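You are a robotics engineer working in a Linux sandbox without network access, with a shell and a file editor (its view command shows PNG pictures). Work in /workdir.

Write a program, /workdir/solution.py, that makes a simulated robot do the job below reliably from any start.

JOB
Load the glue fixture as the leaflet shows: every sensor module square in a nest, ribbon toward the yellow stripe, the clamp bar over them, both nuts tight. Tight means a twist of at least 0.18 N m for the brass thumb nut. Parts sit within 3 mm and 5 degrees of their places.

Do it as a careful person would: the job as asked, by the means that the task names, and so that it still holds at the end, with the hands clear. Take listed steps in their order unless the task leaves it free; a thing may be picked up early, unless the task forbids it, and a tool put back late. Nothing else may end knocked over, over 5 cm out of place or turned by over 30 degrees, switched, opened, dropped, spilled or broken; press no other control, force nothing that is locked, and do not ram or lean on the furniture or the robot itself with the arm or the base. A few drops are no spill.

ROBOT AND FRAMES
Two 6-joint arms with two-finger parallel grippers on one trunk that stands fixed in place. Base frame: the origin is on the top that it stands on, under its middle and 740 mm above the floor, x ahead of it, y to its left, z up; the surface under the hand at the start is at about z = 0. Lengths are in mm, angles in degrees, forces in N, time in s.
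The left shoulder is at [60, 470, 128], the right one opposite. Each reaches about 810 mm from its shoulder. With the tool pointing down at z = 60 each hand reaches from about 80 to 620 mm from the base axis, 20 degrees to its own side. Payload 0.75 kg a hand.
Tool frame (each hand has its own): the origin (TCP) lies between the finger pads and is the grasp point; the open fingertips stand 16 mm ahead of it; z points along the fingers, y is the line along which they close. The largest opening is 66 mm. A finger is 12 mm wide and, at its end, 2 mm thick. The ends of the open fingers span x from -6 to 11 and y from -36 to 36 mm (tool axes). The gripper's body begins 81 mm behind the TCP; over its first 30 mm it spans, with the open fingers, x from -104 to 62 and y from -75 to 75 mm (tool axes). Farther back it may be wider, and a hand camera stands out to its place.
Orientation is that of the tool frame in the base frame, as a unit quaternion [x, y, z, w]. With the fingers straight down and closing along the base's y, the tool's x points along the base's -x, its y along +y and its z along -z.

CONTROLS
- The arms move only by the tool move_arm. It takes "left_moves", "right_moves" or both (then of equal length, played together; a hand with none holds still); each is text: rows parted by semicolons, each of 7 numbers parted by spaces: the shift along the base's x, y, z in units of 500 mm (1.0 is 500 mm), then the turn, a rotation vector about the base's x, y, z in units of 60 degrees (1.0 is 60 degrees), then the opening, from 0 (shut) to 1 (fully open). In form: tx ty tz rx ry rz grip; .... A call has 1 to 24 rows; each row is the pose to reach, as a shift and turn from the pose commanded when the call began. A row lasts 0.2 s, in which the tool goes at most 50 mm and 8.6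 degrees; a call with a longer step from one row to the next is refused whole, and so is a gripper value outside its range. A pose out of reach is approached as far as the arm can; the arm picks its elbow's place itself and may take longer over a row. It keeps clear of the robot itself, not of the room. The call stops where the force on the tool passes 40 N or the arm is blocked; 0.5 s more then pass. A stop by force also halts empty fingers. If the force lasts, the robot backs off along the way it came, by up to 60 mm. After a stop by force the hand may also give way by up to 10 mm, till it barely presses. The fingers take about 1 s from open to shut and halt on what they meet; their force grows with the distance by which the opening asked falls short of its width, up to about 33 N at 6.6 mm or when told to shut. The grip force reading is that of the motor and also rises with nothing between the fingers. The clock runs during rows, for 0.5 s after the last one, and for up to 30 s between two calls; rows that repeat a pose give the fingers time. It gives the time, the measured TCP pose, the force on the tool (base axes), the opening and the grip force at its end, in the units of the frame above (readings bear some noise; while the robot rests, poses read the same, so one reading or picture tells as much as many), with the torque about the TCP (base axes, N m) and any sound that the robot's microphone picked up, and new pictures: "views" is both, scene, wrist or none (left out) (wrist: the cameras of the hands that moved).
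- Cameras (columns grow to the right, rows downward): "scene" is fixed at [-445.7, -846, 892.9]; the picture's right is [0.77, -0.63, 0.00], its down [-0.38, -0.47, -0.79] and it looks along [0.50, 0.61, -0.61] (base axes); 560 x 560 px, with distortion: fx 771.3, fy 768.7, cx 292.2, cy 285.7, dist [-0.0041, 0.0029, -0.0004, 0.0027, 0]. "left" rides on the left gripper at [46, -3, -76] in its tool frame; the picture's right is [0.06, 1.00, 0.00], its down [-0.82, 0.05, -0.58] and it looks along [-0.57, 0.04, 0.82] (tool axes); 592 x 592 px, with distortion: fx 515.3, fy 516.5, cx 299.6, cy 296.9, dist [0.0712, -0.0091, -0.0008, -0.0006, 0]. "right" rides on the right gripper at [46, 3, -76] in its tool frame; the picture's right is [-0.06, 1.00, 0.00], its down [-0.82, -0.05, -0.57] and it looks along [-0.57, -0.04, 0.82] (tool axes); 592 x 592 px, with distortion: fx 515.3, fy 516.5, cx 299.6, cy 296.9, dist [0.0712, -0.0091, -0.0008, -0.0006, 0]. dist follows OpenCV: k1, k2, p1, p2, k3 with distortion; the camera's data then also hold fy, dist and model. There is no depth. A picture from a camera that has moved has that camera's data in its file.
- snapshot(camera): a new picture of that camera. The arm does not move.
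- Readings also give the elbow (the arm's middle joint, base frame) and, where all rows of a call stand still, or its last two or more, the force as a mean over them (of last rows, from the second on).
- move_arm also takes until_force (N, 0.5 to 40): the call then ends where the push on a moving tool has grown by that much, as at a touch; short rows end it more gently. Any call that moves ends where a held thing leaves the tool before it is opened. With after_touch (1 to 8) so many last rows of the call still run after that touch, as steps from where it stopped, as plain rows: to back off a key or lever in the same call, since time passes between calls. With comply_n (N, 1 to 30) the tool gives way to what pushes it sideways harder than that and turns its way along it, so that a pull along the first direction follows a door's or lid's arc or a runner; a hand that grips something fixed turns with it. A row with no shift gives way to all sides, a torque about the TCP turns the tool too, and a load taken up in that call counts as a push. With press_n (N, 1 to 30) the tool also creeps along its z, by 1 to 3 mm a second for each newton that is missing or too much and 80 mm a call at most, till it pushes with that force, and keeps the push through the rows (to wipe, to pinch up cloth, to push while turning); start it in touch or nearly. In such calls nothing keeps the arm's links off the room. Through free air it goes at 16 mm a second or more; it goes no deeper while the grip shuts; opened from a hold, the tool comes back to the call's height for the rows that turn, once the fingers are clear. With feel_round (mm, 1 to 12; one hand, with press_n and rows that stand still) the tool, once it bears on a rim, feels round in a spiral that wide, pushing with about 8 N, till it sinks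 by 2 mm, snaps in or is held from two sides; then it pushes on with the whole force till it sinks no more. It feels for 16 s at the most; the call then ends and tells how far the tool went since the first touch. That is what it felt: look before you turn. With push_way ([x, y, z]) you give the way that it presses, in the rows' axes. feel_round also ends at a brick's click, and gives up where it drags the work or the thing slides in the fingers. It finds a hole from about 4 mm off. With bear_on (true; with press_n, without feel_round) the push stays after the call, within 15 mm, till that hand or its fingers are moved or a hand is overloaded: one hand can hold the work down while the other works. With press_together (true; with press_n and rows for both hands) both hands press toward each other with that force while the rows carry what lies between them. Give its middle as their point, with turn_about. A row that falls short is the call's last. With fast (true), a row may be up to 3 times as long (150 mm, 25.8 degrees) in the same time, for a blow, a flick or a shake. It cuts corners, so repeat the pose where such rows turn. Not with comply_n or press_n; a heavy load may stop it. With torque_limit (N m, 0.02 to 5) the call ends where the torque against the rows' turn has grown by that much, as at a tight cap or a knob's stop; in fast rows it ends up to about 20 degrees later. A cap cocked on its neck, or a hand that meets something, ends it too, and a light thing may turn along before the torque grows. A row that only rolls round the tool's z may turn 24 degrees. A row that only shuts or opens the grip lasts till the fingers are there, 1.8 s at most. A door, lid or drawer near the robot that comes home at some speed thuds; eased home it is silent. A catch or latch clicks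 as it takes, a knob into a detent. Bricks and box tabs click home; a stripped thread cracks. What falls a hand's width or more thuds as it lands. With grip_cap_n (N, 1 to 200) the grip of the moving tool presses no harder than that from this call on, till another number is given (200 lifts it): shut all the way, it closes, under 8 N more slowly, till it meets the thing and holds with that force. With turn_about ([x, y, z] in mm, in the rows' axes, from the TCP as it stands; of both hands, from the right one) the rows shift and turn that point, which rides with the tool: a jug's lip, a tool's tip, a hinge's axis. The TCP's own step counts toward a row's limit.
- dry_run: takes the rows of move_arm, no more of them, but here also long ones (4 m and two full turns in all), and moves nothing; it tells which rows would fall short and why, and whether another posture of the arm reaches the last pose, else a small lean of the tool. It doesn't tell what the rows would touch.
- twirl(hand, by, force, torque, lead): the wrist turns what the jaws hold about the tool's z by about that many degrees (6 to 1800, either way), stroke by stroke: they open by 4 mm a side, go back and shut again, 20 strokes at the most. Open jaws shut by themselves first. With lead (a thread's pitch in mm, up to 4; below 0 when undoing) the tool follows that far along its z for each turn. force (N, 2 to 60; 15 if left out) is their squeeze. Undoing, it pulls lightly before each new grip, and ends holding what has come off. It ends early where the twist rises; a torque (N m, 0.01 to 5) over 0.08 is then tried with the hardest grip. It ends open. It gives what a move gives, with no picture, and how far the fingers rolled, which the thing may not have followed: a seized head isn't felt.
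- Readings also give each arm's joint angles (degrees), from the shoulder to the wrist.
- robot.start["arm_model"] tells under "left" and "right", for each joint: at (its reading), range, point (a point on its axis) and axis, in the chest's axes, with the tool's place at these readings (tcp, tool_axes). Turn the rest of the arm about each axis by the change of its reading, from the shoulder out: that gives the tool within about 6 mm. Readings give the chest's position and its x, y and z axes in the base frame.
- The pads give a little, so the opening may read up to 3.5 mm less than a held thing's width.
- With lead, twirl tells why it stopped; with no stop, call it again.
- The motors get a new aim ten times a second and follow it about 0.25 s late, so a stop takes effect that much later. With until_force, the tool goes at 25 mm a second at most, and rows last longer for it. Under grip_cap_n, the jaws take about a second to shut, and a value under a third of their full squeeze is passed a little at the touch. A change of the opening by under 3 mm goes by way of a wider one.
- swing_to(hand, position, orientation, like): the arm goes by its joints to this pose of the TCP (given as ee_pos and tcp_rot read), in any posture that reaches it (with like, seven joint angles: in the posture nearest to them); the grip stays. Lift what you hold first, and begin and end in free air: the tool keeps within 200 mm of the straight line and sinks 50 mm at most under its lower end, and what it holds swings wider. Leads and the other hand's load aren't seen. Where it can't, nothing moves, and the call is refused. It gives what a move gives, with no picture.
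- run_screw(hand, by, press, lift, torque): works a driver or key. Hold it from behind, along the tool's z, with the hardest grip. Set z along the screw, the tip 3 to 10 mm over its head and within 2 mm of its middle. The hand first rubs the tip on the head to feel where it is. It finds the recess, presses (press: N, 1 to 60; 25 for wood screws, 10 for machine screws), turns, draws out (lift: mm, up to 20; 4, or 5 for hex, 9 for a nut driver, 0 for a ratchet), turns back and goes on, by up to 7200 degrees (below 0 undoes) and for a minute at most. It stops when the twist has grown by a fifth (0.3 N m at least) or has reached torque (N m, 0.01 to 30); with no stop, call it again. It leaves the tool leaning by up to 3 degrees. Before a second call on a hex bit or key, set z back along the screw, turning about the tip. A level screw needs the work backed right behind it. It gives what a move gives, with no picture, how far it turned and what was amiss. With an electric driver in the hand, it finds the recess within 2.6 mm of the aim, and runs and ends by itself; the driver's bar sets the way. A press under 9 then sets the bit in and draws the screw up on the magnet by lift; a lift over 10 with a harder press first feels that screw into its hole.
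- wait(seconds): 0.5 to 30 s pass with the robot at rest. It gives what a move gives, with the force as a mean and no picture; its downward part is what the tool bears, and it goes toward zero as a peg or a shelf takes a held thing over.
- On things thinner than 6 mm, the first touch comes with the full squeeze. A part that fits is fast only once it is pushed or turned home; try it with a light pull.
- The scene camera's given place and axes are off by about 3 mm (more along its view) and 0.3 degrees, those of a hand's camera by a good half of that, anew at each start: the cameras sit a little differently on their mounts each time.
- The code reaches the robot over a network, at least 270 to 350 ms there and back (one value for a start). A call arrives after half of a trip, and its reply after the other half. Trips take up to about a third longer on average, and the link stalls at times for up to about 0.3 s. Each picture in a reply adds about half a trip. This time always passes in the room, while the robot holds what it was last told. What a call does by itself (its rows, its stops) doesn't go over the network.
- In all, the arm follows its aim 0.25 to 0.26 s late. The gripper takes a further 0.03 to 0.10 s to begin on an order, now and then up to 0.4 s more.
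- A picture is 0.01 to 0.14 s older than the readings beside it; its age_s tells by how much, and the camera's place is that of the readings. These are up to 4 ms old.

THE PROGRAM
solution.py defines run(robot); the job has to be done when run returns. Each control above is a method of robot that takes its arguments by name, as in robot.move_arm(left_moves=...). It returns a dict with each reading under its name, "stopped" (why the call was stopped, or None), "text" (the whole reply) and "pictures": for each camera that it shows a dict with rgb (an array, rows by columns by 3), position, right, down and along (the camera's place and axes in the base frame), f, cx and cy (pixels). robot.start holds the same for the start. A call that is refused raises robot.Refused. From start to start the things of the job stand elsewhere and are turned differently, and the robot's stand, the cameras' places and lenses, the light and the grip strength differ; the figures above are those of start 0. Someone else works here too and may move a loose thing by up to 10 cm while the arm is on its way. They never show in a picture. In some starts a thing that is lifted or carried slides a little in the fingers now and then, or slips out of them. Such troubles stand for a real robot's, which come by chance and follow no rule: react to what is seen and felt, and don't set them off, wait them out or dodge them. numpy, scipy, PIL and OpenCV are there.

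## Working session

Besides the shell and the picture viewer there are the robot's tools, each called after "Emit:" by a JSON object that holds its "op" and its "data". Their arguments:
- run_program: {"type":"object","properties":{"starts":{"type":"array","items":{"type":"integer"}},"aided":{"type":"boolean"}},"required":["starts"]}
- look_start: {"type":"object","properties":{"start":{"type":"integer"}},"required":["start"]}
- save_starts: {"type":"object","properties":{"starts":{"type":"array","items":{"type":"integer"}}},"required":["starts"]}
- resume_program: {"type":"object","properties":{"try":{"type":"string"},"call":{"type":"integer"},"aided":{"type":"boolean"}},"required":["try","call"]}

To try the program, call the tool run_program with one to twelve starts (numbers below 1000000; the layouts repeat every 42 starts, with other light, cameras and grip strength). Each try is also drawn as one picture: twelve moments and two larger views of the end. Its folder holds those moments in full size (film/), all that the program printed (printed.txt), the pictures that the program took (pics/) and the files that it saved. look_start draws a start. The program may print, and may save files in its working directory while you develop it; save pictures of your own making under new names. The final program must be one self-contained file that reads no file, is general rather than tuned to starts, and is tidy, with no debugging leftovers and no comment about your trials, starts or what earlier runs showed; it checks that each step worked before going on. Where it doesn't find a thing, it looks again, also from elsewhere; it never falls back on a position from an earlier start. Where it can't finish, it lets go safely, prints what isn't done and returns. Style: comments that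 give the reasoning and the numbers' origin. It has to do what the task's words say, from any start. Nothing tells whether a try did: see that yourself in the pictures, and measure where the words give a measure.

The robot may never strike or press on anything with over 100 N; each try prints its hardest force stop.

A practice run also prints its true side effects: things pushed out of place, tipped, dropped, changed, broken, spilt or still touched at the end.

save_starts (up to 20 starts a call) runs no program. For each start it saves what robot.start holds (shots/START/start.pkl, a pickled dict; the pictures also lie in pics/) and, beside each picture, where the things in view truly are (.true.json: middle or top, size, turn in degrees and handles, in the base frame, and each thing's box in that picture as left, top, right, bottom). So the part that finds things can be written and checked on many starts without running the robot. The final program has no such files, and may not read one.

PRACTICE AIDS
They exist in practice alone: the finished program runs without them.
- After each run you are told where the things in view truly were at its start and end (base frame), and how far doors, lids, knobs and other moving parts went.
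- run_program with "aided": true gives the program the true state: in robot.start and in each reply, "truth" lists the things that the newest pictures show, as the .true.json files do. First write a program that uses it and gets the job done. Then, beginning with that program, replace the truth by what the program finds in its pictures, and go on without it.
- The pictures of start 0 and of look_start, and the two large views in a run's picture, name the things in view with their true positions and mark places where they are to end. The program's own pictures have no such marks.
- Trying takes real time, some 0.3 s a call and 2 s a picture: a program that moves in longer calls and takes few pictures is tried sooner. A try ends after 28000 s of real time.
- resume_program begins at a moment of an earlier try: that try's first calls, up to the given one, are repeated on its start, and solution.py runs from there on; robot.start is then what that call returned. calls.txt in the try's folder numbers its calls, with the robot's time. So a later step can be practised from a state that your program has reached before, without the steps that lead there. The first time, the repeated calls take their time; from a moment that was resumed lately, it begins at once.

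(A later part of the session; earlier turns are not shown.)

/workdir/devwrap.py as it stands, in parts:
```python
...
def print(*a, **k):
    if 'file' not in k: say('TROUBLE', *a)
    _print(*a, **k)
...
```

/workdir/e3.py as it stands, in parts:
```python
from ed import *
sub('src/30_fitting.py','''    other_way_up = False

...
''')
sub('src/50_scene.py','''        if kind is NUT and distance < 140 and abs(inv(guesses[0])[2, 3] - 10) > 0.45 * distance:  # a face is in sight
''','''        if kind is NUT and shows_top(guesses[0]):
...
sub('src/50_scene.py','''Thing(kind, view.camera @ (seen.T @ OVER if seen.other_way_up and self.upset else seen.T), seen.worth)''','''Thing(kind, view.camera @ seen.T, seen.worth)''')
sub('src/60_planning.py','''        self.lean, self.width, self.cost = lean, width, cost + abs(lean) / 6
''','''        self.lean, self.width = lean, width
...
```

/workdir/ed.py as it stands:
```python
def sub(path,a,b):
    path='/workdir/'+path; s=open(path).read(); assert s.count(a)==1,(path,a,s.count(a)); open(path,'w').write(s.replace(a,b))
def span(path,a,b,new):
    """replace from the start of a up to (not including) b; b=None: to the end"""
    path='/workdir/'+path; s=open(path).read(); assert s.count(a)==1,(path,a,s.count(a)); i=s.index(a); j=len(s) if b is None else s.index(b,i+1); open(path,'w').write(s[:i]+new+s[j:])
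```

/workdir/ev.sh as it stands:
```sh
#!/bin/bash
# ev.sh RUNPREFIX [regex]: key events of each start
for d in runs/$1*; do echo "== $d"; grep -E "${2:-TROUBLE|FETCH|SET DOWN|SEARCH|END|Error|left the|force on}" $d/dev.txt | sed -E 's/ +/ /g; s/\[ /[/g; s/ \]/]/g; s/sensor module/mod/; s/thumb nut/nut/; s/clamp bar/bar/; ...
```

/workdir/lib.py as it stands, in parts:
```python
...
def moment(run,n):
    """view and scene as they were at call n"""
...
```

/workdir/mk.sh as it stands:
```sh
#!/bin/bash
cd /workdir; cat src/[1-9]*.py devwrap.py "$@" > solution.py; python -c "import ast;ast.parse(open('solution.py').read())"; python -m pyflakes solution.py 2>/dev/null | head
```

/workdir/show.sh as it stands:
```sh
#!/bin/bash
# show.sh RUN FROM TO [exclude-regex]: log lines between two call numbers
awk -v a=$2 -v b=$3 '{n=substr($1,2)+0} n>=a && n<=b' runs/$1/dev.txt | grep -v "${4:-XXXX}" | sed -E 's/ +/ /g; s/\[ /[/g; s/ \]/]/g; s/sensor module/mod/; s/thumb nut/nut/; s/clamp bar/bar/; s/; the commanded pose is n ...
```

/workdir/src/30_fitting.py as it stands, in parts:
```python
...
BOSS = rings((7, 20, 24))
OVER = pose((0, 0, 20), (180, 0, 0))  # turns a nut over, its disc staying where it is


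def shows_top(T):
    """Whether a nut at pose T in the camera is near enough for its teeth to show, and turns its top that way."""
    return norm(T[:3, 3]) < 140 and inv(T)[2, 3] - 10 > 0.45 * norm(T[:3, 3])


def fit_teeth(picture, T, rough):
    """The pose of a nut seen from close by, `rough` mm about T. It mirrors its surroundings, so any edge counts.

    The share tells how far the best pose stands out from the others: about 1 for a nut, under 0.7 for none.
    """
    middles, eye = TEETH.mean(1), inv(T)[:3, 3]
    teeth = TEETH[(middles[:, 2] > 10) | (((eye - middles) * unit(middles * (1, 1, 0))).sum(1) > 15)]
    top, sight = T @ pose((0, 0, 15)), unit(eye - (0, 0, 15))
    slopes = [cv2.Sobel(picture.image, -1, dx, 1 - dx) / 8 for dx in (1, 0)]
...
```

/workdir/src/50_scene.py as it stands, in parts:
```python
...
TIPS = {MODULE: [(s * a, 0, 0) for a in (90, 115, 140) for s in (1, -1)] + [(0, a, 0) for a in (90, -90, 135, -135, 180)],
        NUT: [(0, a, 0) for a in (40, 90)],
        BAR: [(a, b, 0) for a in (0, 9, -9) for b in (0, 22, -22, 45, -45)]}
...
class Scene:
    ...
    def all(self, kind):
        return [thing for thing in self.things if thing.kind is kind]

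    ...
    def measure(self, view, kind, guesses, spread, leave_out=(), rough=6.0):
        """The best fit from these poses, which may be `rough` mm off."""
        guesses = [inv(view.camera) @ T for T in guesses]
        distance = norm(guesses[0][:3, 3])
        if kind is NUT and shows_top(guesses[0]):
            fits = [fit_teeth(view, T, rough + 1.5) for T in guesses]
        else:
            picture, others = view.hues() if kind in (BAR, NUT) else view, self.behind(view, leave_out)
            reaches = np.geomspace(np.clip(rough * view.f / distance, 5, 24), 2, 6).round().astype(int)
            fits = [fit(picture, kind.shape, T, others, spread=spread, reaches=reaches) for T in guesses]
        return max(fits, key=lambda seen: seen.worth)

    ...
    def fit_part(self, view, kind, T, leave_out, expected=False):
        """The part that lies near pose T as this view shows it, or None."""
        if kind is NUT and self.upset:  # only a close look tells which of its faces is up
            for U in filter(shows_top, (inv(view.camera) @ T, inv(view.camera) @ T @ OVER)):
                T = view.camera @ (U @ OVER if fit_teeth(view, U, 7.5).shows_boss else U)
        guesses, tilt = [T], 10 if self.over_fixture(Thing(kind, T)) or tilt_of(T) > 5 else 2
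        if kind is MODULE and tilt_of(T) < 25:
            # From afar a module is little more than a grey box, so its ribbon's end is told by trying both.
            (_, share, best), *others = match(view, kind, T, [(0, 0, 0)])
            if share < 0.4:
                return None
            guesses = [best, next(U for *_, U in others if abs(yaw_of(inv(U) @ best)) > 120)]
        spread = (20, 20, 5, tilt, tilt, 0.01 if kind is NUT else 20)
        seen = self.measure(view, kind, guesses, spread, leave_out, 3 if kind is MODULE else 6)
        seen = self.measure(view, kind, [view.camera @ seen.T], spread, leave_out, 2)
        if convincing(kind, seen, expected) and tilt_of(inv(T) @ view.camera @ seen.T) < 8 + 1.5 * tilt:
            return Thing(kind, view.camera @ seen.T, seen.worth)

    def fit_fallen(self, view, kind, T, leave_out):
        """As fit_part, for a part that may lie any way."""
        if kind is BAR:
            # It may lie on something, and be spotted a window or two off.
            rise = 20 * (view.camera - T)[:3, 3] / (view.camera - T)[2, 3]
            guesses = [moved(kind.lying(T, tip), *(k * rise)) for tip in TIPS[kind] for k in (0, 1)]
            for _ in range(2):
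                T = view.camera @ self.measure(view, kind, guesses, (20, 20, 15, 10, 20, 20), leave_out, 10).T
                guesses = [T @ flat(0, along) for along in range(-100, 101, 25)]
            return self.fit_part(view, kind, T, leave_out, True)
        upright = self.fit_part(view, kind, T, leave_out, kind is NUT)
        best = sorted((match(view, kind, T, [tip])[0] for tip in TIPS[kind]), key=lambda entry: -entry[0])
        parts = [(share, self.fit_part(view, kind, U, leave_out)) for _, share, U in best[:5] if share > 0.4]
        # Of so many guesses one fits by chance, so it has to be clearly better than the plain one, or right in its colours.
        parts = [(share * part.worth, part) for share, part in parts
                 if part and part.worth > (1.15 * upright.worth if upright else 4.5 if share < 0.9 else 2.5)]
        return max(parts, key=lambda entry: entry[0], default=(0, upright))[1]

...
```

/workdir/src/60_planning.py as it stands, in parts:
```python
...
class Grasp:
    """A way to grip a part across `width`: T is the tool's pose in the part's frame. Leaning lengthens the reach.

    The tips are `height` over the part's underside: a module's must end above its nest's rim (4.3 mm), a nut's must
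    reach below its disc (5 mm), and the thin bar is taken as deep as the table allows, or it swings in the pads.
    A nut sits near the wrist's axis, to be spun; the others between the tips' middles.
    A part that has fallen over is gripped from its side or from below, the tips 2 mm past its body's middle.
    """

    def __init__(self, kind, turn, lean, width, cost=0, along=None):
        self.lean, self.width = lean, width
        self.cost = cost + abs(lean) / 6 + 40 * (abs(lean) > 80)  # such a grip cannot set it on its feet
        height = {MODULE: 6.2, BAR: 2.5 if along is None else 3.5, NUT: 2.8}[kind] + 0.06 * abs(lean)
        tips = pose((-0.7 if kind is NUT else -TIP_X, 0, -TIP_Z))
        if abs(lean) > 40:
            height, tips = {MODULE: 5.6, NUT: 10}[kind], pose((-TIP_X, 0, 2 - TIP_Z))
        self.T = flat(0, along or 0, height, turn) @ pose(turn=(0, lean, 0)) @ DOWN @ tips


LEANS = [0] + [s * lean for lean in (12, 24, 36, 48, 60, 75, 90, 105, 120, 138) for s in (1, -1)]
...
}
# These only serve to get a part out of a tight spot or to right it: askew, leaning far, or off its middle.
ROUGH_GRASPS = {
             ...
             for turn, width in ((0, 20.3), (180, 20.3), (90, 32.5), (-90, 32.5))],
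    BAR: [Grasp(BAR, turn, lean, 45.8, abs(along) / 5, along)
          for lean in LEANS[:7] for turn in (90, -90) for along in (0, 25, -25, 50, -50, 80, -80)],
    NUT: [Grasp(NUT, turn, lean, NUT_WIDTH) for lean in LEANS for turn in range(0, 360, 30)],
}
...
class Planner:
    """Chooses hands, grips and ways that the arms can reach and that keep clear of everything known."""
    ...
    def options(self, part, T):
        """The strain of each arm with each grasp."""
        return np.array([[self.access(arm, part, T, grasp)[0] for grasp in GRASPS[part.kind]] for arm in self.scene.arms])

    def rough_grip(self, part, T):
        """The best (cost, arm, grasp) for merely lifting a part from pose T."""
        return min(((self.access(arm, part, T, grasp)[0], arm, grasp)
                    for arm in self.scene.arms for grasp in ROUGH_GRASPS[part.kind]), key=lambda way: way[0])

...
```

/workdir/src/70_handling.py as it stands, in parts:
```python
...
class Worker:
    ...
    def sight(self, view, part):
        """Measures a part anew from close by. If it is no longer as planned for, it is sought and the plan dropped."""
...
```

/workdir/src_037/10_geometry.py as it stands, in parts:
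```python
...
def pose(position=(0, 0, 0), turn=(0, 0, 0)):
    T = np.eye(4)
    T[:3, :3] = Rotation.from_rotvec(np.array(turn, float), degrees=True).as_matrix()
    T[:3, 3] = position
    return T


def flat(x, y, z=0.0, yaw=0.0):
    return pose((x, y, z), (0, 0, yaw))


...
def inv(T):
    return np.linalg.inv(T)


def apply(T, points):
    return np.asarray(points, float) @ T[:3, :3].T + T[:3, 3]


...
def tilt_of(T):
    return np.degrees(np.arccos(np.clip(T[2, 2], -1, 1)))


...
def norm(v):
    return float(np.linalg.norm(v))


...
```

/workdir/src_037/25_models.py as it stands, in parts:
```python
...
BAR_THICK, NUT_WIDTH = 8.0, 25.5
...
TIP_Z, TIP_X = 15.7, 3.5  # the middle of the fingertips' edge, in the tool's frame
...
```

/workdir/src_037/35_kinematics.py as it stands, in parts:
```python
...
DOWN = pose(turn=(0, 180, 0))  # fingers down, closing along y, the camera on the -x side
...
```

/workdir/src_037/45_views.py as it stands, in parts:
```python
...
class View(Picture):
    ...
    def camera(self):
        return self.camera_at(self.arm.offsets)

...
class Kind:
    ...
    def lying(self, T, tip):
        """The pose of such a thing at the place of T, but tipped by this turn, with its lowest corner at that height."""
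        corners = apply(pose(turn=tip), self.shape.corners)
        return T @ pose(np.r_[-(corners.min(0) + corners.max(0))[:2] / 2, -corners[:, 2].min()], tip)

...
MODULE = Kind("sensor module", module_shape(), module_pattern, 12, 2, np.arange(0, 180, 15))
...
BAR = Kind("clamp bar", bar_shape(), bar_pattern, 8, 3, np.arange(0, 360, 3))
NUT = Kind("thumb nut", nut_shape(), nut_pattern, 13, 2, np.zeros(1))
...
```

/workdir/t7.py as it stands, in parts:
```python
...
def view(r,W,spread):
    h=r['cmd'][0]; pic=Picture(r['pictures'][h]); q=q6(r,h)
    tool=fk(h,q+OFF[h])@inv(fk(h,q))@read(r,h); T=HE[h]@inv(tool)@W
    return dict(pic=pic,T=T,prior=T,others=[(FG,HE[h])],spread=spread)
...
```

```bash
cd /workdir && cat > e4.py <<'EOF'
from ed import *
span('src/30_fitting.py','def shows_top(T):','def fit_teeth(','''def shows_top(T, within, steepness=0.45):
    """Whether a nut at pose T in the camera is `within` so many mm and turns its top that way, by this cosine."""
    return norm(T[:3, 3]) < within and inv(T)[2, 3] - 10 > steepness * norm(T[:3, 3])


''')
sub('src/50_scene.py','''        if kind is NUT and shows_top(guesses[0]):
''','''        # A nut's outline is quicker and good enough till the hand is close, unless it may lie on something yellow.
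        if kind is NUT and shows_top(guesses[0], TEETH_SHOW if self.upset else 140):
''')
sub('src/50_scene.py','''        if kind is NUT and self.upset:  # only a close look tells which of its faces is up
            for U in filter(shows_top, (inv(view.camera) @ T, inv(view.camera) @ T @ OVER)):
                T = view.camera @ (U @ OVER if fit_teeth(view, U, 7.5).shows_boss else U)
''','''        for U in (inv(view.camera) @ T, inv(view.camera) @ T @ OVER):
            if kind is NUT and self.upset and shows_top(U, TEETH_SHOW, 0.8):  # such a look tells which of its faces is up
                T = view.camera @ (U @ OVER if fit_teeth(view, U, 7.5).shows_boss else U)
''')
sub('src/30_fitting.py','''OVER = pose((0, 0, 20), (180, 0, 0))  # turns a nut over, its disc staying where it is
''','''OVER = pose((0, 0, 20), (180, 0, 0))  # turns a nut over, its disc staying where it is
TEETH_SHOW = 200.0  # up to this distance a tooth is over 1.5 px deep
''')
sub('src/50_scene.py','''        parts = [(share, self.fit_part(view, kind, U, leave_out)) for _, share, U in best[:5] if share > 0.4]
''','''        best = [(share, U) for _, share, U in best[:5] if share > 0.4]
        if kind is NUT:  # on the stripe its colour tells nothing, but from close by its teeth do
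            tipped = [kind.lying(T @ flat(0, 0, 0, yaw), tip) for tip in TIPS[kind] for yaw in range(0, 360, 30)]
            tipped = [U for U in tipped if shows_top(inv(view.camera) @ U, TEETH_SHOW, 0.6)]
            best += [(1, view.camera @ self.measure(view, kind, tipped, None).T)] if tipped else []
        parts = [(share, self.fit_part(view, kind, U, leave_out)) for share, U in best]
''')
sub('src/50_scene.py','''        NUT: [(0, a, 0) for a in (40, 90)],''','''        NUT: [(0, a, 0) for a in (37, 90)],''')
span('src/60_planning.py','''    A part that has fallen over is gripped''','''LEANS = ''','''    A part that has fallen over is gripped from its side or from below, the tips a little past its body's middle.
    """

    def __init__(self, kind, turn, lean, width, cost=0, along=0, higher=0):
        self.lean, self.width = lean, width
        self.cost = cost + abs(lean) / 6 + 40 * (abs(lean) > 80)  # such a grip cannot set it on its feet
        height = {MODULE: 6.2, BAR: 2.5, NUT: 2.8}[kind] + higher + 0.06 * abs(lean)
        tips = pose((-0.7 if kind is NUT else -TIP_X, 0, -TIP_Z))
        if abs(lean) > 40:
            height, tips = {MODULE: 5.6, NUT: 10}[kind], pose((-TIP_X, 0, (4 if abs(lean) < 110 else 2) - TIP_Z))
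        self.T = flat(0, along, height, turn) @ pose(turn=(0, lean, 0)) @ DOWN @ tips


''')
sub('src/60_planning.py','''abs(along) / 5, along)
''','''abs(along) / 5, along, 1)
''')
sub('src/60_planning.py','''    NUT: [Grasp(NUT, turn, lean, NUT_WIDTH) for lean in LEANS for turn in range(0, 360, 30)],''','''    NUT: [Grasp(NUT, turn, lean, NUT_WIDTH, higher=4) for lean in LEANS for turn in range(0, 360, 30)],''')
sub('src/60_planning.py','''or to right it: askew, leaning far, or off its middle.''','''or to right it: askew, leaning far, higher up or off its middle.''')
EOF
python e4.py && cat > t48.py <<'EOF'
from lib import *
class A:
    def __init__(s,name): s.name=name; s.side=1 if name=='left' else -1; s.load=None; s.width=24
    def allowed(s,T): return True
class W(Worker):
    def __init__(s,S): s.scene=S
for spec in sys.argv[1:]:
    run,ns=spec.split(':')
    for n in map(int,ns.split(',')):
        V,S=moment(run,n); S.upset=True
        t=min([t for t in V.truth if 'nut' in t['name']],key=lambda t:norm(np.array(t['centre'])-V.camera[:3,3]))
        part=min(S.all(NUT),key=lambda p:norm(p.place-t['centre'])); was=tilt_of(part.T)
        t0=time.time()
        try: W(S).sight(V,part); r='ok'
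        except Trouble as e: r=str(e)[14:]
        near=[p for p in S.all(NUT) if norm(p.place-t['centre'])<30]
        S.arms=[A('left'),A('right')]; P=Planner(S)
        print(run,n,'d%d'%norm(np.array(t['centre'])-V.camera[:3,3]),'true',t['centre'],t['tilt'],'was %d'%was,r,[(apply(p.T,(0,0,7.5)).round(),int(tilt_of(p.T)),round(p.worth,1), 'proper %.0f'%P.options(p,p.T).min(),'rough %.0f'%P.rough_grip(p,p.T)[0]) for p in near],'%.0fs'%(time.time()-t0))
EOF
python t48.py 038_start40:62,71,78,84,93,100,108,114,125,132,138,143,152,161,171,184,193,201,206 038_start41:66,74,111,251,257,263,277 038_start38:59,64,69,88,143,145,228
```

```text
038_start40 62 d149 true [295.0, -18.0, 20.0] 0 was 2 is not where it was [] 16s
038_start40 71 d170 true [295.0, -18.0, 20.0] 0 was 50 lies otherwise than it seemed [(array([303., -22.,  19.]), 0, np.float64(12.1), 'proper 4', 'rough 2')] 10s
038_start40 78 d152 true [295.0, -18.0, 20.0] 0 was 7 ok [(array([302., -22.,  19.]), 1, np.float64(9.0), 'proper 3', 'rough 2')] 2s
038_start40 84 d155 true [295.0, -18.0, 20.0] 0 was 0 ok [(array([302., -21.,  17.]), 6, np.float64(12.5), 'proper inf', 'rough 4')] 2s
038_start40 93 d179 true [295.0, -18.0, 20.0] 0 was 48 lies otherwise than it seemed [(array([303., -22.,  20.]), 0, np.float64(11.3), 'proper 2', 'rough 2')] 10s
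038_start40 100 d152 true [295.0, -18.0, 20.0] 0 was 5 is not where it was [] 18s
038_start40 108 d154 true [192.0, -122.0, 8.0] 0 was 0 is not where it was [] 9s
038_start40 114 d154 true [295.0, -18.0, 20.0] 0 was 0 ok [(array([301., -22.,  18.]), 3, np.float64(10.6), 'proper 5', 'rough 3')] 3s
038_start40 125 d174 true [295.0, -18.0, 20.0] 0 was 45 lies otherwise than it seemed [(array([300., -23.,  18.]), 0, np.float64(11.8), 'proper 5', 'rough 2')] 11s
038_start40 132 d152 true [295.0, -18.0, 20.0] 0 was 5 is not where it was [] 19s
038_start40 138 d154 true [295.0, -18.0, 20.0] 0 was 5 ok [(array([301., -21.,  23.]), 2, np.float64(7.4), 'proper 2', 'rough 2')] 2s
038_start40 143 d176 true [295.0, -18.0, 20.0] 0 was 11 ok [(array([300., -20.,  19.]), 0, np.float64(11.0), 'proper 3', 'rough 2')] 10s
038_start40 152 d173 true [295.0, -18.0, 20.0] 0 was 5 ok [(array([300., -20.,  20.]), 0, np.float64(13.2), 'proper 3', 'rough 2')] 3s
038_start40 161 d172 true [295.0, -18.0, 20.0] 0 was 51 lies otherwise than it seemed [(array([300., -21.,  19.]), 0, np.float64(12.1), 'proper 3', 'rough 2')] 11s
038_start40 171 d170 true [295.0, -18.0, 20.0] 0 was 50 lies otherwise than it seemed [(array([299., -21.,  19.]), 0, np.float64(12.4), 'proper 3', 'rough 2')] 13s
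038_start40 184 d167 true [295.0, -18.0, 20.0] 0 was 5 ok [(array([301., -20.,  20.]), 0, np.float64(14.6), 'proper 3', 'rough 2')] 2s
038_start40 193 d171 true [295.0, -18.0, 20.0] 0 was 52 lies otherwise than it seemed [(array([300., -20.,  19.]), 0, np.float64(12.1), 'proper 3', 'rough 2')] 12s
038_start40 201 d173 true [295.0, -18.0, 20.0] 0 was 6 ok [(array([301., -20.,  19.]), 0, np.float64(11.8), 'proper 3', 'rough 2')] 12s
038_start40 206 d160 true [295.0, -18.0, 20.0] 0 was 12 ok [(array([299., -21.,  17.]), 1, np.float64(9.4), 'proper inf', 'rough 3')] 3s
038_start41 66 d157 true [291.0, -22.0, 22.0] 37 was 81 lies otherwise than it seemed [(array([293., -22.,  20.]), 38, np.float64(11.1), 'proper 9', 'rough 4')] 10s
038_start41 74 d156 true [291.0, -22.0, 22.0] 37 was 10 lies otherwise than it seemed [(array([293., -19.,  23.]), 37, np.float64(10.3), 'proper 8', 'rough 4')] 10s
038_start41 111 d155 true [291.0, -22.0, 22.0] 37 was 92 lies otherwise than it seemed [(array([294., -22.,  23.]), 41, np.float64(11.5), 'proper inf', 'rough 4')] 10s
038_start41 251 d167 true [213.0, 34.0, 20.0] 180 was 5 is not where it was [] 10s
038_start41 257 d143 true [213.0, 34.0, 20.0] 180 was 8 lies otherwise than it seemed [(array([216.,  34.,  19.]), 178, np.float64(7.4), 'proper inf', 'rough 36')] 1s
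038_start41 263 d163 true [213.0, 34.0, 20.0] 180 was 0 lies otherwise than it seemed [(array([214.,  34.,  17.]), 78, np.float64(6.4), 'proper inf', 'rough 7')] 9s
038_start41 277 d161 true [213.0, 34.0, 20.0] 180 was 177 ok [(array([214.,  34.,  20.]), 179, np.float64(8.6), 'proper inf', 'rough 35')] 0s
038_start38 59 d157 true [120.0, -122.0, 8.0] 0 was 0 ok [(array([ 123., -121.,    7.]), 0, np.float64(10.0), 'proper 0', 'rough 0')] 2s
038_start38 64 d162 true [120.0, -122.0, 8.0] 0 was 25 lies otherwise than it seemed [(array([ 124., -120.,    8.]), 0, np.float64(13.0), 'proper 0', 'rough 0')] 11s
038_start38 69 d160 true [120.0, -122.0, 8.0] 0 was 45 lies otherwise than it seemed [(array([ 124., -119.,    7.]), 0, np.float64(14.3), 'proper 0', 'rough 0')] 10s
038_start38 88 d119 true [133.0, -117.0, 8.0] 0 was 0 ok [(array([ 137., -115.,    6.]), 12, np.float64(20.1), 'proper 0', 'rough 0')] 15s
038_start38 143 d154 true [163.0, -6.0, 8.0] 180 was 0 lies otherwise than it seemed [(array([167.,  -5.,   8.]), 177, np.float64(7.5), 'proper inf', 'rough 32')] 1s
038_start38 145 d109 true [163.0, -6.0, 8.0] 180 was 0 lies otherwise than it seemed [(array([166.,  -5.,   8.]), 178, np.float64(9.8), 'proper inf', 'rough 32')] 1s
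038_start38 228 d160 true [447.0, -27.0, 8.0] 0 was 0 ok [(array([453., -28.,   9.]), 0, np.float64(11.8), 'proper inf', 'rough 8')] 2s
```

```bash
cd /workdir && python - <<'EOF'
from ed import *
sub('src/50_scene.py','''self.measure(view, kind, tipped, None).T''','''self.measure(view, kind, tipped, (20, 20, 5, 10, 10, 0.01)).T''')
EOF
./mk.sh
```

```text
(no output)
```

Emit:
{"op": "run_program", "data": {"starts": [34,35,37,38,39,40,41,24,29], "aided": true}}

```text
start 34: the program ran to its end; ended at 1123 s after 529 calls; force stops 0; side effects: none; picture: runs/039_start34/film.png
truly, at the start (base frame, mm): sensor module middle [409.0, 113.0, 14.0], turned 117.0 degrees; sensor module middle [89.0, 201.0, 14.0], turned -12.0 degrees; sensor module middle [227.0, 329.0, 14.0], turned -117.0 degrees; sensor module middle [262.0, -76.0, 33.0], turned -81.0 degrees; clamp bar middle [183.0, -303.0, 4.0], turned -70.0 degrees; brass thumb nut middle [381.0, 38.0, 8.0], turned -158.0 degrees; brass thumb nut middle [413.0, -24.0, 8.0], turned -11.0 degrees; leaflet middle [574.0, -68.0, 133.0], turned -93.0 degrees; blue carrier tray middle [287.0, 283.0, 4.0], turned -94.0 degrees
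truly, at the end (base frame, mm): sensor module middle [260.0, -75.0, 30.0], turned 0.0 degrees; sensor module middle [261.0, -26.0, 30.0], turned 0.0 degrees; sensor module middle [260.0, 25.0, 30.0], turned 0.0 degrees; sensor module middle [260.0, -125.0, 30.0], turned 0.0 degrees; clamp bar middle [261.0, -50.0, 32.0], turned -90.0 degrees; brass thumb nut middle [260.0, 68.0, 43.0], turned -6.0 degrees; brass thumb nut middle [260.0, -168.0, 43.0], turned 146.0 degrees; blue carrier tray middle [287.0, 283.0, 4.0], turned -94.0 degrees

start 35: the program ran to its end; ended at 1127 s after 549 calls; force stops 0; side effects: none; picture: runs/039_start35/film.png
truly, at the start (base frame, mm): sensor module middle [140.0, 265.0, 14.0], turned 42.0 degrees; sensor module middle [381.0, 41.0, 14.0], turned 154.0 degrees; sensor module middle [83.0, 304.0, 14.0], turned 148.0 degrees; sensor module middle [262.0, 24.0, 33.0], turned -81.0 degrees; clamp bar middle [372.0, -294.0, 4.0], turned -90.0 degrees; brass thumb nut middle [301.0, -194.0, 8.0], turned 54.0 degrees; brass thumb nut middle [88.0, -49.0, 8.0], turned 135.0 degrees; blue carrier tray middle [260.0, 335.0, 4.0], turned -90.0 degrees; leaflet middle [575.0, 40.0, 133.0], turned -79.0 degrees
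truly, at the end (base frame, mm): sensor module middle [260.0, 75.0, 30.0], turned 0.0 degrees; sensor module middle [260.0, 25.0, 30.0], turned 0.0 degrees; sensor module middle [260.0, 125.0, 30.0], turned 0.0 degrees; sensor module middle [261.0, -24.0, 30.0], turned 0.0 degrees; clamp bar middle [261.0, 51.0, 32.0], turned -90.0 degrees; brass thumb nut middle [260.0, -68.0, 43.0], turned 105.0 degrees; brass thumb nut middle [260.0, 168.0, 43.0], turned 20.0 degrees; blue carrier tray middle [260.0, 335.0, 4.0], turned -90.0 degrees

start 37: the program ran to its end; ended at 2010 s after 947 calls; force stops 0; side effects: gf nut on the floor; picture: runs/039_start37/film.png
truly, at the start (base frame, mm): sensor module middle [69.0, 299.0, 14.0], turned 39.0 degrees; sensor module middle [385.0, 236.0, 14.0], turned 62.0 degrees; sensor module middle [152.0, 45.0, 14.0], turned -126.0 degrees; sensor module middle [262.0, -76.0, 33.0], turned -81.0 degrees; clamp bar middle [370.0, -262.0, 4.0], turned 88.0 degrees; brass thumb nut middle [244.0, -376.0, 8.0], turned 86.0 degrees; brass thumb nut middle [200.0, -211.0, 8.0], turned 155.0 degrees; leaflet middle [536.0, -17.0, 133.0], turned -91.0 degrees; blue carrier tray middle [145.0, 144.0, 4.0], turned -122.0 degrees
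truly, at the end (base frame, mm): sensor module middle [261.0, 24.0, 30.0], turned 0.0 degrees; sensor module middle [259.0, -24.0, 30.0], turned 0.0 degrees; sensor module middle [259.0, -75.0, 30.0], turned 0.0 degrees; sensor module middle [260.0, -125.0, 30.0], turned 0.0 degrees; clamp bar middle [260.0, -50.0, 32.0], turned -90.0 degrees; brass thumb nut middle [260.0, 68.0, 43.0], turned -30.0 degrees
Trying anew: there is no room to grip the sensor module that way
Trying anew: the fingers did not shut on the thumb nut as they should
Trying anew: the fingers did not shut on the thumb nut as they should
Trying anew: the fingers did not shut on the thumb nut as they should
Trying anew: the fingers did not shut on the thumb nut as they should
Trying anew: the fingers did not shut on the thumb nut as they should
Trying anew: the fingers did not shut on the thumb nut as they should
Trying anew: the fingers did not shut on the thumb nut as they should
Trying anew: the fingers did not shut on the thumb nut as they should
Trying anew: the fingers did not shut on the thumb nut as they should
Trying anew: the fingers did not shut on the thumb nut as they should
Trying anew: the fingers did not shut on the thumb nut as they should
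Trying anew: the fingers did not shut on the thumb nut as they should
Trying anew: the fingers did not shut on the thumb nut as they should
Trying anew: the fingers did not shut on the thumb nut as they should
Trying anew: the fingers did not shut on the thumb nut as they should
Trying anew: the fingers did not shut on the thumb nut as they should
Trying anew: the fingers did not shut on the thumb nut as they should
Trying anew: the clamp bar is not seated
Trying anew: the right arm was stopped (stopped in row 8 (right hand): the held thing left the tool; the commanded pose is now the measured one)
Trying anew: a thumb nut is nowhere to be seen
Not in place: thumb nut

start 38: the program ran to its end; ended at 1139 s after 506 calls; force stops 0; side effects: none; picture: runs/039_start38/film.png
truly, at the start (base frame, mm): sensor module middle [343.0, 222.0, 14.0], turned -69.0 degrees; sensor module middle [354.0, -37.0, 14.0], turned -166.0 degrees; sensor module middle [175.0, 203.0, 14.0], turned -37.0 degrees; sensor module middle [262.0, 24.0, 33.0], turned -81.0 degrees; clamp bar middle [333.0, -339.0, 4.0], turned 93.0 degrees; brass thumb nut middle [119.0, -126.0, 8.0], turned -164.0 degrees; brass thumb nut middle [63.0, -175.0, 8.0], turned 129.0 degrees; leaflet middle [579.0, 59.0, 133.0], turned -101.0 degrees; blue carrier tray middle [260.0, 335.0, 4.0], turned -90.0 degrees
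truly, at the end (base frame, mm): sensor module middle [260.0, 125.0, 30.0], turned 0.0 degrees; sensor module middle [261.0, -25.0, 30.0], turned 0.0 degrees; sensor module middle [260.0, 75.0, 30.0], turned 0.0 degrees; sensor module middle [260.0, 24.0, 30.0], turned 0.0 degrees; clamp bar middle [259.0, 49.0, 32.0], turned -90.0 degrees; brass thumb nut middle [260.0, 168.0, 43.0], turned 51.0 degrees; brass thumb nut middle [260.0, -68.0, 43.0], turned 169.0 degrees; blue carrier tray middle [260.0, 335.0, 4.0], turned -90.0 degrees
Trying anew: the thumb nut is not where it was
Trying anew: the thumb nut is not where it was

start 39: the program ran to its end; ended at 1101 s after 505 calls; force stops 0; side effects: none; picture: runs/039_start39/film.png
truly, at the start (base frame, mm): sensor module middle [126.0, 160.0, 14.0], turned -54.0 degrees; sensor module middle [382.0, 57.0, 14.0], turned 163.0 degrees; sensor module middle [117.0, 346.0, 14.0], turned -51.0 degrees; sensor module middle [260.0, -69.0, 33.0], turned -76.0 degrees; clamp bar middle [282.0, -485.0, 4.0], turned 147.0 degrees; brass thumb nut middle [71.0, -178.0, 8.0], turned 160.0 degrees; brass thumb nut middle [129.0, -152.0, 8.0], turned 124.0 degrees; blue carrier tray middle [260.0, 235.0, 4.0], turned -90.0 degrees; leaflet middle [572.0, -28.0, 133.0], turned -75.0 degrees
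truly, at the end (base frame, mm): sensor module middle [259.0, -24.0, 30.0], turned 0.0 degrees; sensor module middle [259.0, -75.0, 30.0], turned 0.0 degrees; sensor module middle [260.0, 25.0, 30.0], turned 0.0 degrees; sensor module middle [260.0, -124.0, 30.0], turned 0.0 degrees; clamp bar middle [260.0, -49.0, 32.0], turned -90.0 degrees; brass thumb nut middle [260.0, -168.0, 43.0], turned -133.0 degrees; brass thumb nut middle [260.0, 68.0, 43.0], turned 40.0 degrees; blue carrier tray middle [260.0, 235.0, 4.0], turned -90.0 degrees

start 40: the program ran to its end; ended at 1087 s after 524 calls; force stops 0; side effects: none; picture: runs/039_start40/film.png
truly, at the start (base frame, mm): sensor module middle [400.0, 37.0, 14.0], turned 152.0 degrees; sensor module middle [369.0, 316.0, 14.0], turned -139.0 degrees; sensor module middle [141.0, 269.0, 14.0], turned -29.0 degrees; sensor module middle [262.0, 24.0, 33.0], turned -81.0 degrees; clamp bar middle [305.0, -305.0, 4.0], turned -155.0 degrees; brass thumb nut middle [192.0, -122.0, 8.0], turned 35.0 degrees; brass thumb nut middle [391.0, -61.0, 8.0], turned 26.0 degrees; leaflet middle [574.0, 114.0, 133.0], turned -78.0 degrees; blue carrier tray middle [260.0, 335.0, 4.0], turned -90.0 degrees
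truly, at the end (base frame, mm): sensor module middle [260.0, 25.0, 30.0], turned 0.0 degrees; sensor module middle [259.0, 125.0, 30.0], turned 0.0 degrees; sensor module middle [261.0, 75.0, 30.0], turned 0.0 degrees; sensor module middle [260.0, -25.0, 30.0], turned 0.0 degrees; clamp bar middle [260.0, 49.0, 32.0], turned -90.0 degrees; brass thumb nut middle [260.0, -68.0, 43.0], turned 41.0 degrees; brass thumb nut middle [260.0, 168.0, 43.0], turned 49.0 degrees; blue carrier tray middle [260.0, 335.0, 4.0], turned -90.0 degrees

start 41: the program ran to its end; ended at 1501 s after 748 calls; force stops 0; side effects: none; picture: runs/039_start41/film.png
truly, at the start (base frame, mm): sensor module middle [361.0, 104.0, 14.0], turned 53.0 degrees; sensor module middle [433.0, 261.0, 14.0], turned 29.0 degrees; sensor module middle [34.0, 241.0, 14.0], turned 26.0 degrees; sensor module middle [260.0, 25.0, 33.0], turned -83.0 degrees; clamp bar middle [382.0, -299.0, 4.0], turned 59.0 degrees; brass thumb nut middle [418.0, 23.0, 8.0], turned -102.0 degrees; brass thumb nut middle [185.0, -30.0, 8.0], turned 69.0 degrees; leaflet middle [576.0, 88.0, 133.0], turned -91.0 degrees; blue carrier tray middle [260.0, 335.0, 4.0], turned -90.0 degrees
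truly, at the end (base frame, mm): sensor module middle [260.0, 26.0, 30.0], turned 0.0 degrees; sensor module middle [260.0, 125.0, 30.0], turned 0.0 degrees; sensor module middle [260.0, 75.0, 30.0], turned 0.0 degrees; sensor module middle [261.0, -25.0, 30.0], turned 0.0 degrees; clamp bar middle [260.0, 50.0, 32.0], turned -90.0 degrees; brass thumb nut middle [330.0, 143.0, 8.0], turned -19.0 degrees; brass thumb nut middle [260.0, -68.0, 43.0], turned 137.0 degrees; blue carrier tray middle [260.0, 335.0, 4.0], turned -90.0 degrees
Trying anew: the sensor module is not where it was
Trying anew: the left arm was stopped (stopped in row 12 (left hand): the held thing left the tool; the commanded pose is now the measured one)
Trying anew: the fingers did not shut on the thumb nut as they should
Trying anew: the fingers did not shut on the thumb nut as they should
Trying anew: the fingers did not shut on the thumb nut as they should
Trying anew: the fingers did not shut on the thumb nut as they should
Trying anew: the fingers did not shut on the thumb nut as they should
Trying anew: the fingers did not shut on the thumb nut as they should
Trying anew: the fingers did not shut on the thumb nut as they should
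Trying anew: the fingers did not shut on the thumb nut as they should
Trying anew: the fingers did not shut on the thumb nut as they should
Trying anew: the fingers did not shut on the thumb nut as they should
Trying anew: the fingers did not shut on the thumb nut as they should
Trying anew: the fingers did not shut on the thumb nut as they should
Trying anew: the fingers did not shut on the thumb nut as they should
Trying anew: the fingers did not shut on the thumb nut as they should
Trying anew: the fingers did not shut on the thumb nut as they should
Trying anew: the fingers did not shut on the thumb nut as they should
Trying anew: the fingers did not shut on the thumb nut as they should
Trying anew: the fingers did not shut on the thumb nut as they should
Trying anew: the fingers did not shut on the thumb nut as they should
Not in place: thumb nut

start 24: the program ran to its end; ended at 1550 s after 963 calls; force stops 0; side effects: none; picture: runs/039_start24/film.png
truly, at the start (base frame, mm): sensor module middle [313.0, 281.0, 14.0], turned 123.0 degrees; sensor module middle [127.0, 358.0, 14.0], turned -34.0 degrees; sensor module middle [257.0, 102.0, 14.0], turned 95.0 degrees; sensor module middle [162.0, -76.0, 33.0], turned -81.0 degrees; clamp bar middle [201.0, -351.0, 4.0], turned -100.0 degrees; brass thumb nut middle [-26.0, -299.0, 8.0], turned 88.0 degrees; brass thumb nut middle [264.0, -86.0, 8.0], turned 115.0 degrees; leaflet middle [444.0, 4.0, 133.0], turned -88.0 degrees; blue carrier tray middle [160.0, 235.0, 4.0], turned -90.0 degrees
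truly, at the end (base frame, mm): sensor module middle [160.0, -24.0, 30.0], turned 0.0 degrees; sensor module middle [161.0, 24.0, 30.0], turned 0.0 degrees; sensor module middle [159.0, -75.0, 30.0], turned 0.0 degrees; sensor module middle [159.0, -125.0, 30.0], turned 0.0 degrees; clamp bar middle [159.0, -50.0, 32.0], turned -90.0 degrees; brass thumb nut middle [160.0, -168.0, 43.0], turned 153.0 degrees; brass thumb nut middle [160.0, 68.0, 43.0], turned -161.0 degrees; blue carrier tray middle [160.0, 235.0, 4.0], turned -90.0 degrees
Trying anew: there is no room to grip the sensor module that way
Trying anew: the left arm was stopped (out of reach)
Trying anew: there is no room to grip the sensor module that way
Trying anew: no hand can get at the thumb nut

start 29: the program ran to its end; ended at 1057 s after 485 calls; force stops 0; side effects: none; picture: runs/039_start29/film.png
truly, at the start (base frame, mm): sensor module middle [412.0, 389.0, 14.0], turned -41.0 degrees; sensor module middle [94.0, 169.0, 14.0], turned -47.0 degrees; sensor module middle [335.0, 115.0, 14.0], turned 167.0 degrees; sensor module middle [261.0, 30.0, 33.0], turned -84.0 degrees; clamp bar middle [243.0, -319.0, 4.0], turned 51.0 degrees; brass thumb nut middle [351.0, 58.0, 8.0], turned -84.0 degrees; brass thumb nut middle [97.0, -8.0, 8.0], turned -130.0 degrees; blue carrier tray middle [260.0, 335.0, 4.0], turned -90.0 degrees; leaflet middle [564.0, 59.0, 133.0], turned -76.0 degrees
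truly, at the end (base frame, mm): sensor module middle [261.0, 124.0, 30.0], turned 0.0 degrees; sensor module middle [259.0, 75.0, 30.0], turned 0.0 degrees; sensor module middle [261.0, 24.0, 30.0], turned 0.0 degrees; sensor module middle [261.0, -24.0, 30.0], turned 0.0 degrees; clamp bar middle [261.0, 51.0, 32.0], turned -90.0 degrees; brass thumb nut middle [260.0, 168.0, 43.0], turned 170.0 degrees; brass thumb nut middle [260.0, -68.0, 43.0], turned -97.0 degrees; blue carrier tray middle [260.0, 335.0, 4.0], turned -90.0 degrees
Trying anew: the sensor module is not where it was
Trying anew: the clamp bar is not where it was
```

```bash
cd /workdir && N=40 W=170 ./ev.sh 039_start37 'TROUBLE|FETCH|SET DOWN|SEARCH|END|PICK|INSERT|SCREW|WRUNG|SEATED' | tail -32; N=40 W=170 ./ev.sh 039_start41 'TROUBLE|FETCH|SET DOWN|SEARCH|END|PICK|INSERT|SCREW|WRUNG|SEATED' | tail -22
```

```text
[140 314s] SEATED True mod
[161 316s] PICK left mod [73.9 299.1 -0.5 0.1 -0.2 37.9] lean 0 width 20.3
[164 327s] TROUBLE there is no room to grip the mod that way
[183 327s] PICK left mod [72.3 303.9 1. 0. 0. 38.1] lean 0 width 32.5
[195 354s] INSERT [0. 75. 16. 0. 0. 0.] q [84.8 -22.3 152.6 0. 49.5 32.5]
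[213 384s] SEATED True mod
[217 395s] SEATED True mod
[217 395s] SEATED True mod
[217 395s] SEATED True mod
[217 395s] SEATED True mod
[217 395s] PICK right bar [365.2 -267.2 -1.1 0.6 0.4 176.8] lean 0 width 45.8
[230 420s] INSERT [0. 0. 28. 0. 0. 0.] q [33.2 12.8 114.1 0.5 53. 126.1]
[272 493s] SEATED True bar
[273 495s] PICK right nut [195.7 -211.3 -3. -0.3 0. -0.] lean 0 width 25.5
[288 521s] INSERT [-0. 118. 36. 0. 0. -120.] q [62.8 1.1 129.9 -0.4 48.7 3.]
[301 545s] SCREW [0.8 116. 45.3]
[314 571s] TROUBLE the fingers did not shut on the nut as they should
[328 599s] TROUBLE the fingers did not shut on the nut as they should
[340 618s] TROUBLE the fingers did not shut on the nut as they should
[354 643s] TROUBLE the fingers did not shut on the nut as they should
[365 661s] TROUBLE the fingers did not shut on the nut as they should
[377 683s] TROUBLE the fingers did not shut on the nut as they should
[389 707s] TROUBLE the fingers did not shut on the nut as they should
[405 742s] TROUBLE the fingers did not shut on the nut as they should
[418 772s] TROUBLE the fingers did not shut on the nut as they should
[429 793s] TROUBLE the fingers did not shut on the nut as they should
[441 817s] TROUBLE the fingers did not shut on the nut as they should
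[454 848s] TROUBLE the fingers did not shut on the nut as they should
[465 870s] TROUBLE the fingers did not shut on the nut as they should
[479 902s] TROUBLE the fingers did not shut on the nut as they should
[491 925s] TROUBLE the fingers did not shut on the nut as they should
[504 950s] TROUBLE the fingers did not shut on the nut as they should
[195 415s] SEATED True mod
[195 415s] PICK right bar [385.2 -296.1 4.3 1. 0.5 148.3] lean 12 width 45.8
[207 438s] INSERT [0. 0. 28. 0. 0. 0.] q [31.4 19.5 104.8 -5.9 66.6 -23.9]
[288 576s] SEATED True bar
[289 578s] PICK left nut [421.1 21.4 -3.2 -0.1 0.2 0.] lean -12 width 25.5
[304 614s] SET DOWN [120. 30. -0. -0. 0. -150.4]
[318 641s] PICK right nut [184.9 -28.4 -2.2 -0.2 -0.1 -0.] lean 0 width 25.5
[331 669s] INSERT [0. -118. 36. 0. 0. 90.] q [74. 27.1 90.2 0.3 62.8 74.3]
[356 713s] SCREW [-0.6 -116.9 45.1]
[457 927s] WRUNG 0.35 27.1
[462 934s] SEATED True nut
[462 934s] PICK left nut [119.3 31.9 0. -0. -0. -150.7] lean 0 width 25.5
[476 964s] INSERT [-0. 118. 36. 0. -0. 150.] q [82.4 24.8 94.2 0.1 61. 51.5]
[478 970s] TROUBLE the left arm was stopped (stopped in row 12 (left hand): the held thing left the tool)
[480 972s] SEARCH [array([255., 165., 70.])]
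[482 976s] PICK left nut [222.9 115.3 12.6 -5.7 -1. -0.] lean 0 width 25.5
[494 1001s] INSERT [0. 118. 36. 0. 0. -60.] q [64.9 15.7 106.3 0.8 59.1 64.2]
[524 1054s] SCREW [3. 114.4 45.8]
[533 1076s] TROUBLE the fingers did not shut on the nut as they should
[545 1100s] TROUBLE the fingers did not shut on the nut as they should
[557 1120s] TROUBLE the fingers did not shut on the nut as they should
[568 1142s] TROUBLE the fingers did not shut on the nut as they should
```

```bash
cd /workdir && W=190 ./show.sh 039_start37 284 342 'slow\|nudge'; echo; W=190 ./show.sh 039_start41 490 546 'slow\|nudge'
```

```text
[285 517s] settled [-1.2 -1.1 0.3 -0.4 0.3 -0.2]
[286 518s] opening 0 -> 24.9
[288 521s] nut 1.13/126 moved [0.3 0.9 -0.6 -0.2 1.3 0.] at [-60.1 -161.8 11. -0.4 1.4 1.] true [-60. -162. 10.5] yaw 156 tilt 1
[288 521s] fixture 0.78/125 [0.4 0.5 1.2 0.5 -0.5 0.2]
[288 521s] INSERT [-0. 118. 36. 0. 0. -120.] q [62.8 1.1 129.9 -0.4 48.7 3.]
[291 529s] nut 1.11/127 moved [0. -0.3 0.4 -0.8 -0.2 -0.] at [-1. 119. 67.9 -0.9 0.5 -119.8] true [2. 119. 69.5] yaw 35 tilt 1
[291 529s] fixture 0.91/264 [-2.9 0.2 -1.7 0.3 0.7 0.1]
[291 529s] off_slot [1.7 33.3] rel [-1.4 0.9 33.3 -0.3 -0.2 0.1] tips [-0.9 -1.7 2.7]
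[293 532s] nut 1.09/127 moved [0. -0.2 0.1 -0.3 -0.2 -0.] at [1.4 117.6 55.5 -0.7 0.1 -120.1] true [1. 117. 54.5] yaw 35 tilt 1
[293 532s] fixture 0.92/265 [0.5 0.2 -0.3 0.3 -0.1 0.1]
[293 532s] off_slot [1.1 19.3] rel [-0.2 1.1 19.3 -0.3 -0.6 -0.1] tips [-1. -1.5 2.5]
[298 541s] settled [0.7 0.4 2.5 -0.1 0.5 -0.2]
[299 542s] nut 1.17/127 moved [-0.4 -0.2 -0.2 -0.6 0.8 0.] at [-0.4 118.1 44. 1.1 0.9 -119.8] true [0. 118. 43.5] yaw 36 tilt 0
[299 542s] fixture 0.92/269 [0.3 -0.1 -0.6 0.4 0.2 0.4]
[299 542s] off_slot [0.4 8.] rel [-0.2 -0.4 8. -0. 1.2 0.1] tips [-0.5 -1.3 2.7]
[300 544s] pushed [-0.2 0.7 -3.2 -0.1 0.1 0.]
[301 545s] nut 1.17/127 moved [-0.2 -0.6 -0. -0.4 0.1 0.] at [-0.4 118.2 42.3 1.2 1.3 -119.9] true [0. 118. 41.5] yaw 39 tilt 0
[301 545s] fixture 0.92/270 [0.4 -0.1 -0.6 0.4 0.1 0.2]
[301 545s] off_slot [0.6 6.3] rel [-0.1 -0.6 6.3 -0.3 1.4 0.] tips [-0.3 -0.8 2.8]
[301 545s] SCREW [0.8 116. 45.3]
[302 547s] pushed [-0.1 0.7 -6.1 -0.3 0.1 0.1]
[303 549s] roll 30 0.12 False twist 159.7 M -0.02 tips [0.1 115.5 47.1] tilt 2.5 w 24.4 lag [-0.5 1.3 0.5] F [-4.2, -11.6, -1.9]
[305 552s] opening 36 -> 36.4
[306 556s] roll -319 False twist -159.6 M 0.02 tips [-0.4 114.2 48.7] tilt 2.8 w 36.4 lag [0.9 2.1 0.2] F [-1.2, -3.9, -2.3]
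[313 569s] settled [-0.1 -0.3 -0.2 0. -0.3 0.1]
[314 571s] opening 0 -> 5.5
[314 571s] TROUBLE Trying anew: the fingers did not shut on the nut as they should
[315 572s] opening 18 -> 17.4
[320 586s] fixture 0.96/485 [-0.8 -0.5 0.4 -0. 0.9 -0.1]
[322 589s] fixture 0.78/344 [0.8 0.3 0.4 0.1 1.9 0.1]
[327 597s] settled [0.3 0. 1.1 -0. -0.1 0.1]
[328 599s] opening 0 -> 5.1
[328 599s] TROUBLE Trying anew: the fingers did not shut on the nut as they should
[329 600s] opening 17 -> 17.1
[332 605s] fixture 0.91/317 [-0.5 -0.2 -1.7 0.7 -0.7 0.1]
[334 608s] fixture 0.91/286 [0.6 0.3 2.5 -0.2 3.1 -0.]
[339 617s] settled [-0.5 0.3 -0.1 0.3 0.1 0.]
[340 618s] opening 0 -> 5.5
[340 618s] TROUBLE Trying anew: the fingers did not shut on the nut as they should
[341 620s] opening 18 -> 17.1

[491 997s] settled [-0.5 0.6 -0.5 0.1 0.2 0.1]
[492 998s] opening 0 -> 24.5
[494 1001s] nut 1.11/126 moved [0.7 -0.1 -0.6 -0.6 -0.2 -0.] at [-38.3 68.3 21.9 0.3 1.2 0.2] true [-39. 68. 22.5] yaw 42 tilt 1
[494 1001s] fixture 0.97/94 [0.5 -0.2 -0.9 0.4 0.2 0.]
[494 1001s] INSERT [0. 118. 36. 0. 0. -60.] q [64.9 15.7 106.3 0.8 59.1 64.2]
[497 1008s] nut 1.19/127 moved [-0.4 -0.1 0.7 -0.2 0.4 0.] at [-1.1 117.9 67.5 -0.3 0.6 -60.3] true [-2. 117. 67.5] yaw -19 tilt 1
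[497 1008s] fixture 0.98/250 [0.7 0.4 -0.8 0.5 0.1 -0.]
[497 1008s] off_slot [1.6 31.7] rel [-0.6 -1.5 31.7 -0.7 0.3 -0.2] tips [-2.6 0.1 3.2]
[499 1011s] nut 1.20/126 moved [-0. 0.1 -0. 0.2 0. 0.] at [0.6 118.2 56.1 0.2 -0.1 -60.3] true [1. 118. 55.5] yaw -19 tilt 1
[499 1011s] fixture 0.94/239 [-0.1 0.2 -0.5 0.3 0.1 -0.1]
[499 1011s] off_slot [0.7 20.1] rel [0.1 0.7 20.1 0.1 -0.1 -0.2] tips [-2.6 0.1 3.2]
[507 1026s] settled [-0. 0.6 -0.1 0.5 0.1 -0.1]
[508 1027s] nut 1.17/127 moved [0. 0.1 0. 0.3 -0.2 0.] at [0.2 117.3 46.5 -0.2 -0.7 -59.9] true [0. 117. 46.5] yaw -18 tilt 1
[508 1027s] fixture 0.95/244 [0.6 -0.1 0. 0.1 0.2 0.1]
[508 1027s] off_slot [0.6 10.4] rel [0.3 -0.5 10.4 0.2 -0.7 0.1] tips [-2.6 0. 3.2]
[513 1035s] settled [-1.9 -0.9 -0.3 0.3 0.9 -0.2]
[514 1036s] nut 1.16/126 moved [0. 0. -0.1 0.1 0.1 -0.] at [2.2 118.8 46.6 0.3 -1. -59.8] true [2. 118. 46.5] yaw -18 tilt 2
[514 1036s] fixture 0.95/238 [0.2 -0.1 -0. 0.1 0.1 0.2]
[514 1036s] off_slot [2.5 10.5] rel [0.4 2.5 10.5 0.8 -0.7 0.1] tips [-2.7 -0. 3.3]
[519 1046s] settled [-0.1 0.1 -0.3 0.5 0.3 0.]
[520 1047s] nut 1.17/126 moved [-0. -0. 0. -0.2 0. 0.] at [0.2 117.7 46.8 -0.5 -0.5 -59.9] true [0. 117. 46.5] yaw -18 tilt 1
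[520 1047s] fixture 0.98/247 [-0.1 -0.2 0. 0.1 0.2 0.]
[520 1047s] off_slot [0.4 10.8] rel [0.3 0.2 10.8 -0.2 -0.6 0.1] tips [-2.6 0. 3.3]
[521 1050s] pushed [-1.6 1.8 -3.5 0.5 0.4 0.]
[522 1051s] nut 1.22/126 moved [-1.1 -0.1 0.3 -0.5 6.1 -0.] at [1.6 116.7 43.4 2.1 4.6 -60.] true [2. 115. 43.5] yaw -16 tilt 4
[522 1051s] fixture 0.98/252 [0. 0.3 -0.4 0.1 -0. 0.]
[522 1051s] off_slot [2.2 7.6] rel [2.1 0.6 7.6 -0.5 4.8 -0.] tips [-1.9 0.1 2.7]
[523 1052s] pushed [-2. 2.3 -3.7 0.7 0.6 0.]
[524 1054s] nut 1.30/127 moved [-0.7 0. 0.3 0.3 3.7 -0.] at [1.6 116.5 43.1 4.1 7.6 -59.9] true [2. 115. 43.5] yaw -15 tilt 8
[524 1054s] fixture 0.98/250 [0. -0.1 -0.1 0. 0. 0.]
[524 1054s] off_slot [2.2 7.2] rel [2.1 0.7 7.2 -0.2 8.2 -0.1] tips [-1.3 0.1 2.3]
[524 1054s] SCREW [3. 114.4 45.8]
[525 1056s] pushed [-2.3 2.7 -5.6 0.8 0.7 0.]
[526 1062s] roll 156 0.12 False twist 160.7 M -0.10 tips [-7.1 117.7 37.5] tilt 1.8 w 24.5 lag [0.6 1.8 0.] F [-9.9, 8.7, 8.9]
[528 1064s] opening 36 -> 36.4
[529 1069s] roll -321 False twist -160.3 M -0.02 tips [-7.4 118.7 38.5] tilt 3.4 w 36.4 lag [0.8 1.7 -0.6] F [-2.0, 3.5, 0.1]
[532 1074s] settled [-0.1 -0.2 -1.4 -1. -0.6 -0.1]
[533 1076s] opening 0 -> 5.2
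[533 1076s] TROUBLE Trying anew: the fingers did not shut on the nut as they should
[534 1077s] opening 17 -> 17.2
[538 1089s] fixture 0.99/398 [0.1 -0.3 0.9 -0.4 -0. -0.2]
[540 1092s] fixture 0.98/239 [0. -0.2 -0.6 -0.3 0.3 -0.1]
[544 1099s] settled [-0.7 -0. -0.1 -0. 0.1 0.1]
[545 1100s] opening 0 -> 5.4
[545 1100s] TROUBLE Trying anew: the fingers did not shut on the nut as they should
[546 1102s] opening 17 -> 17.1
```

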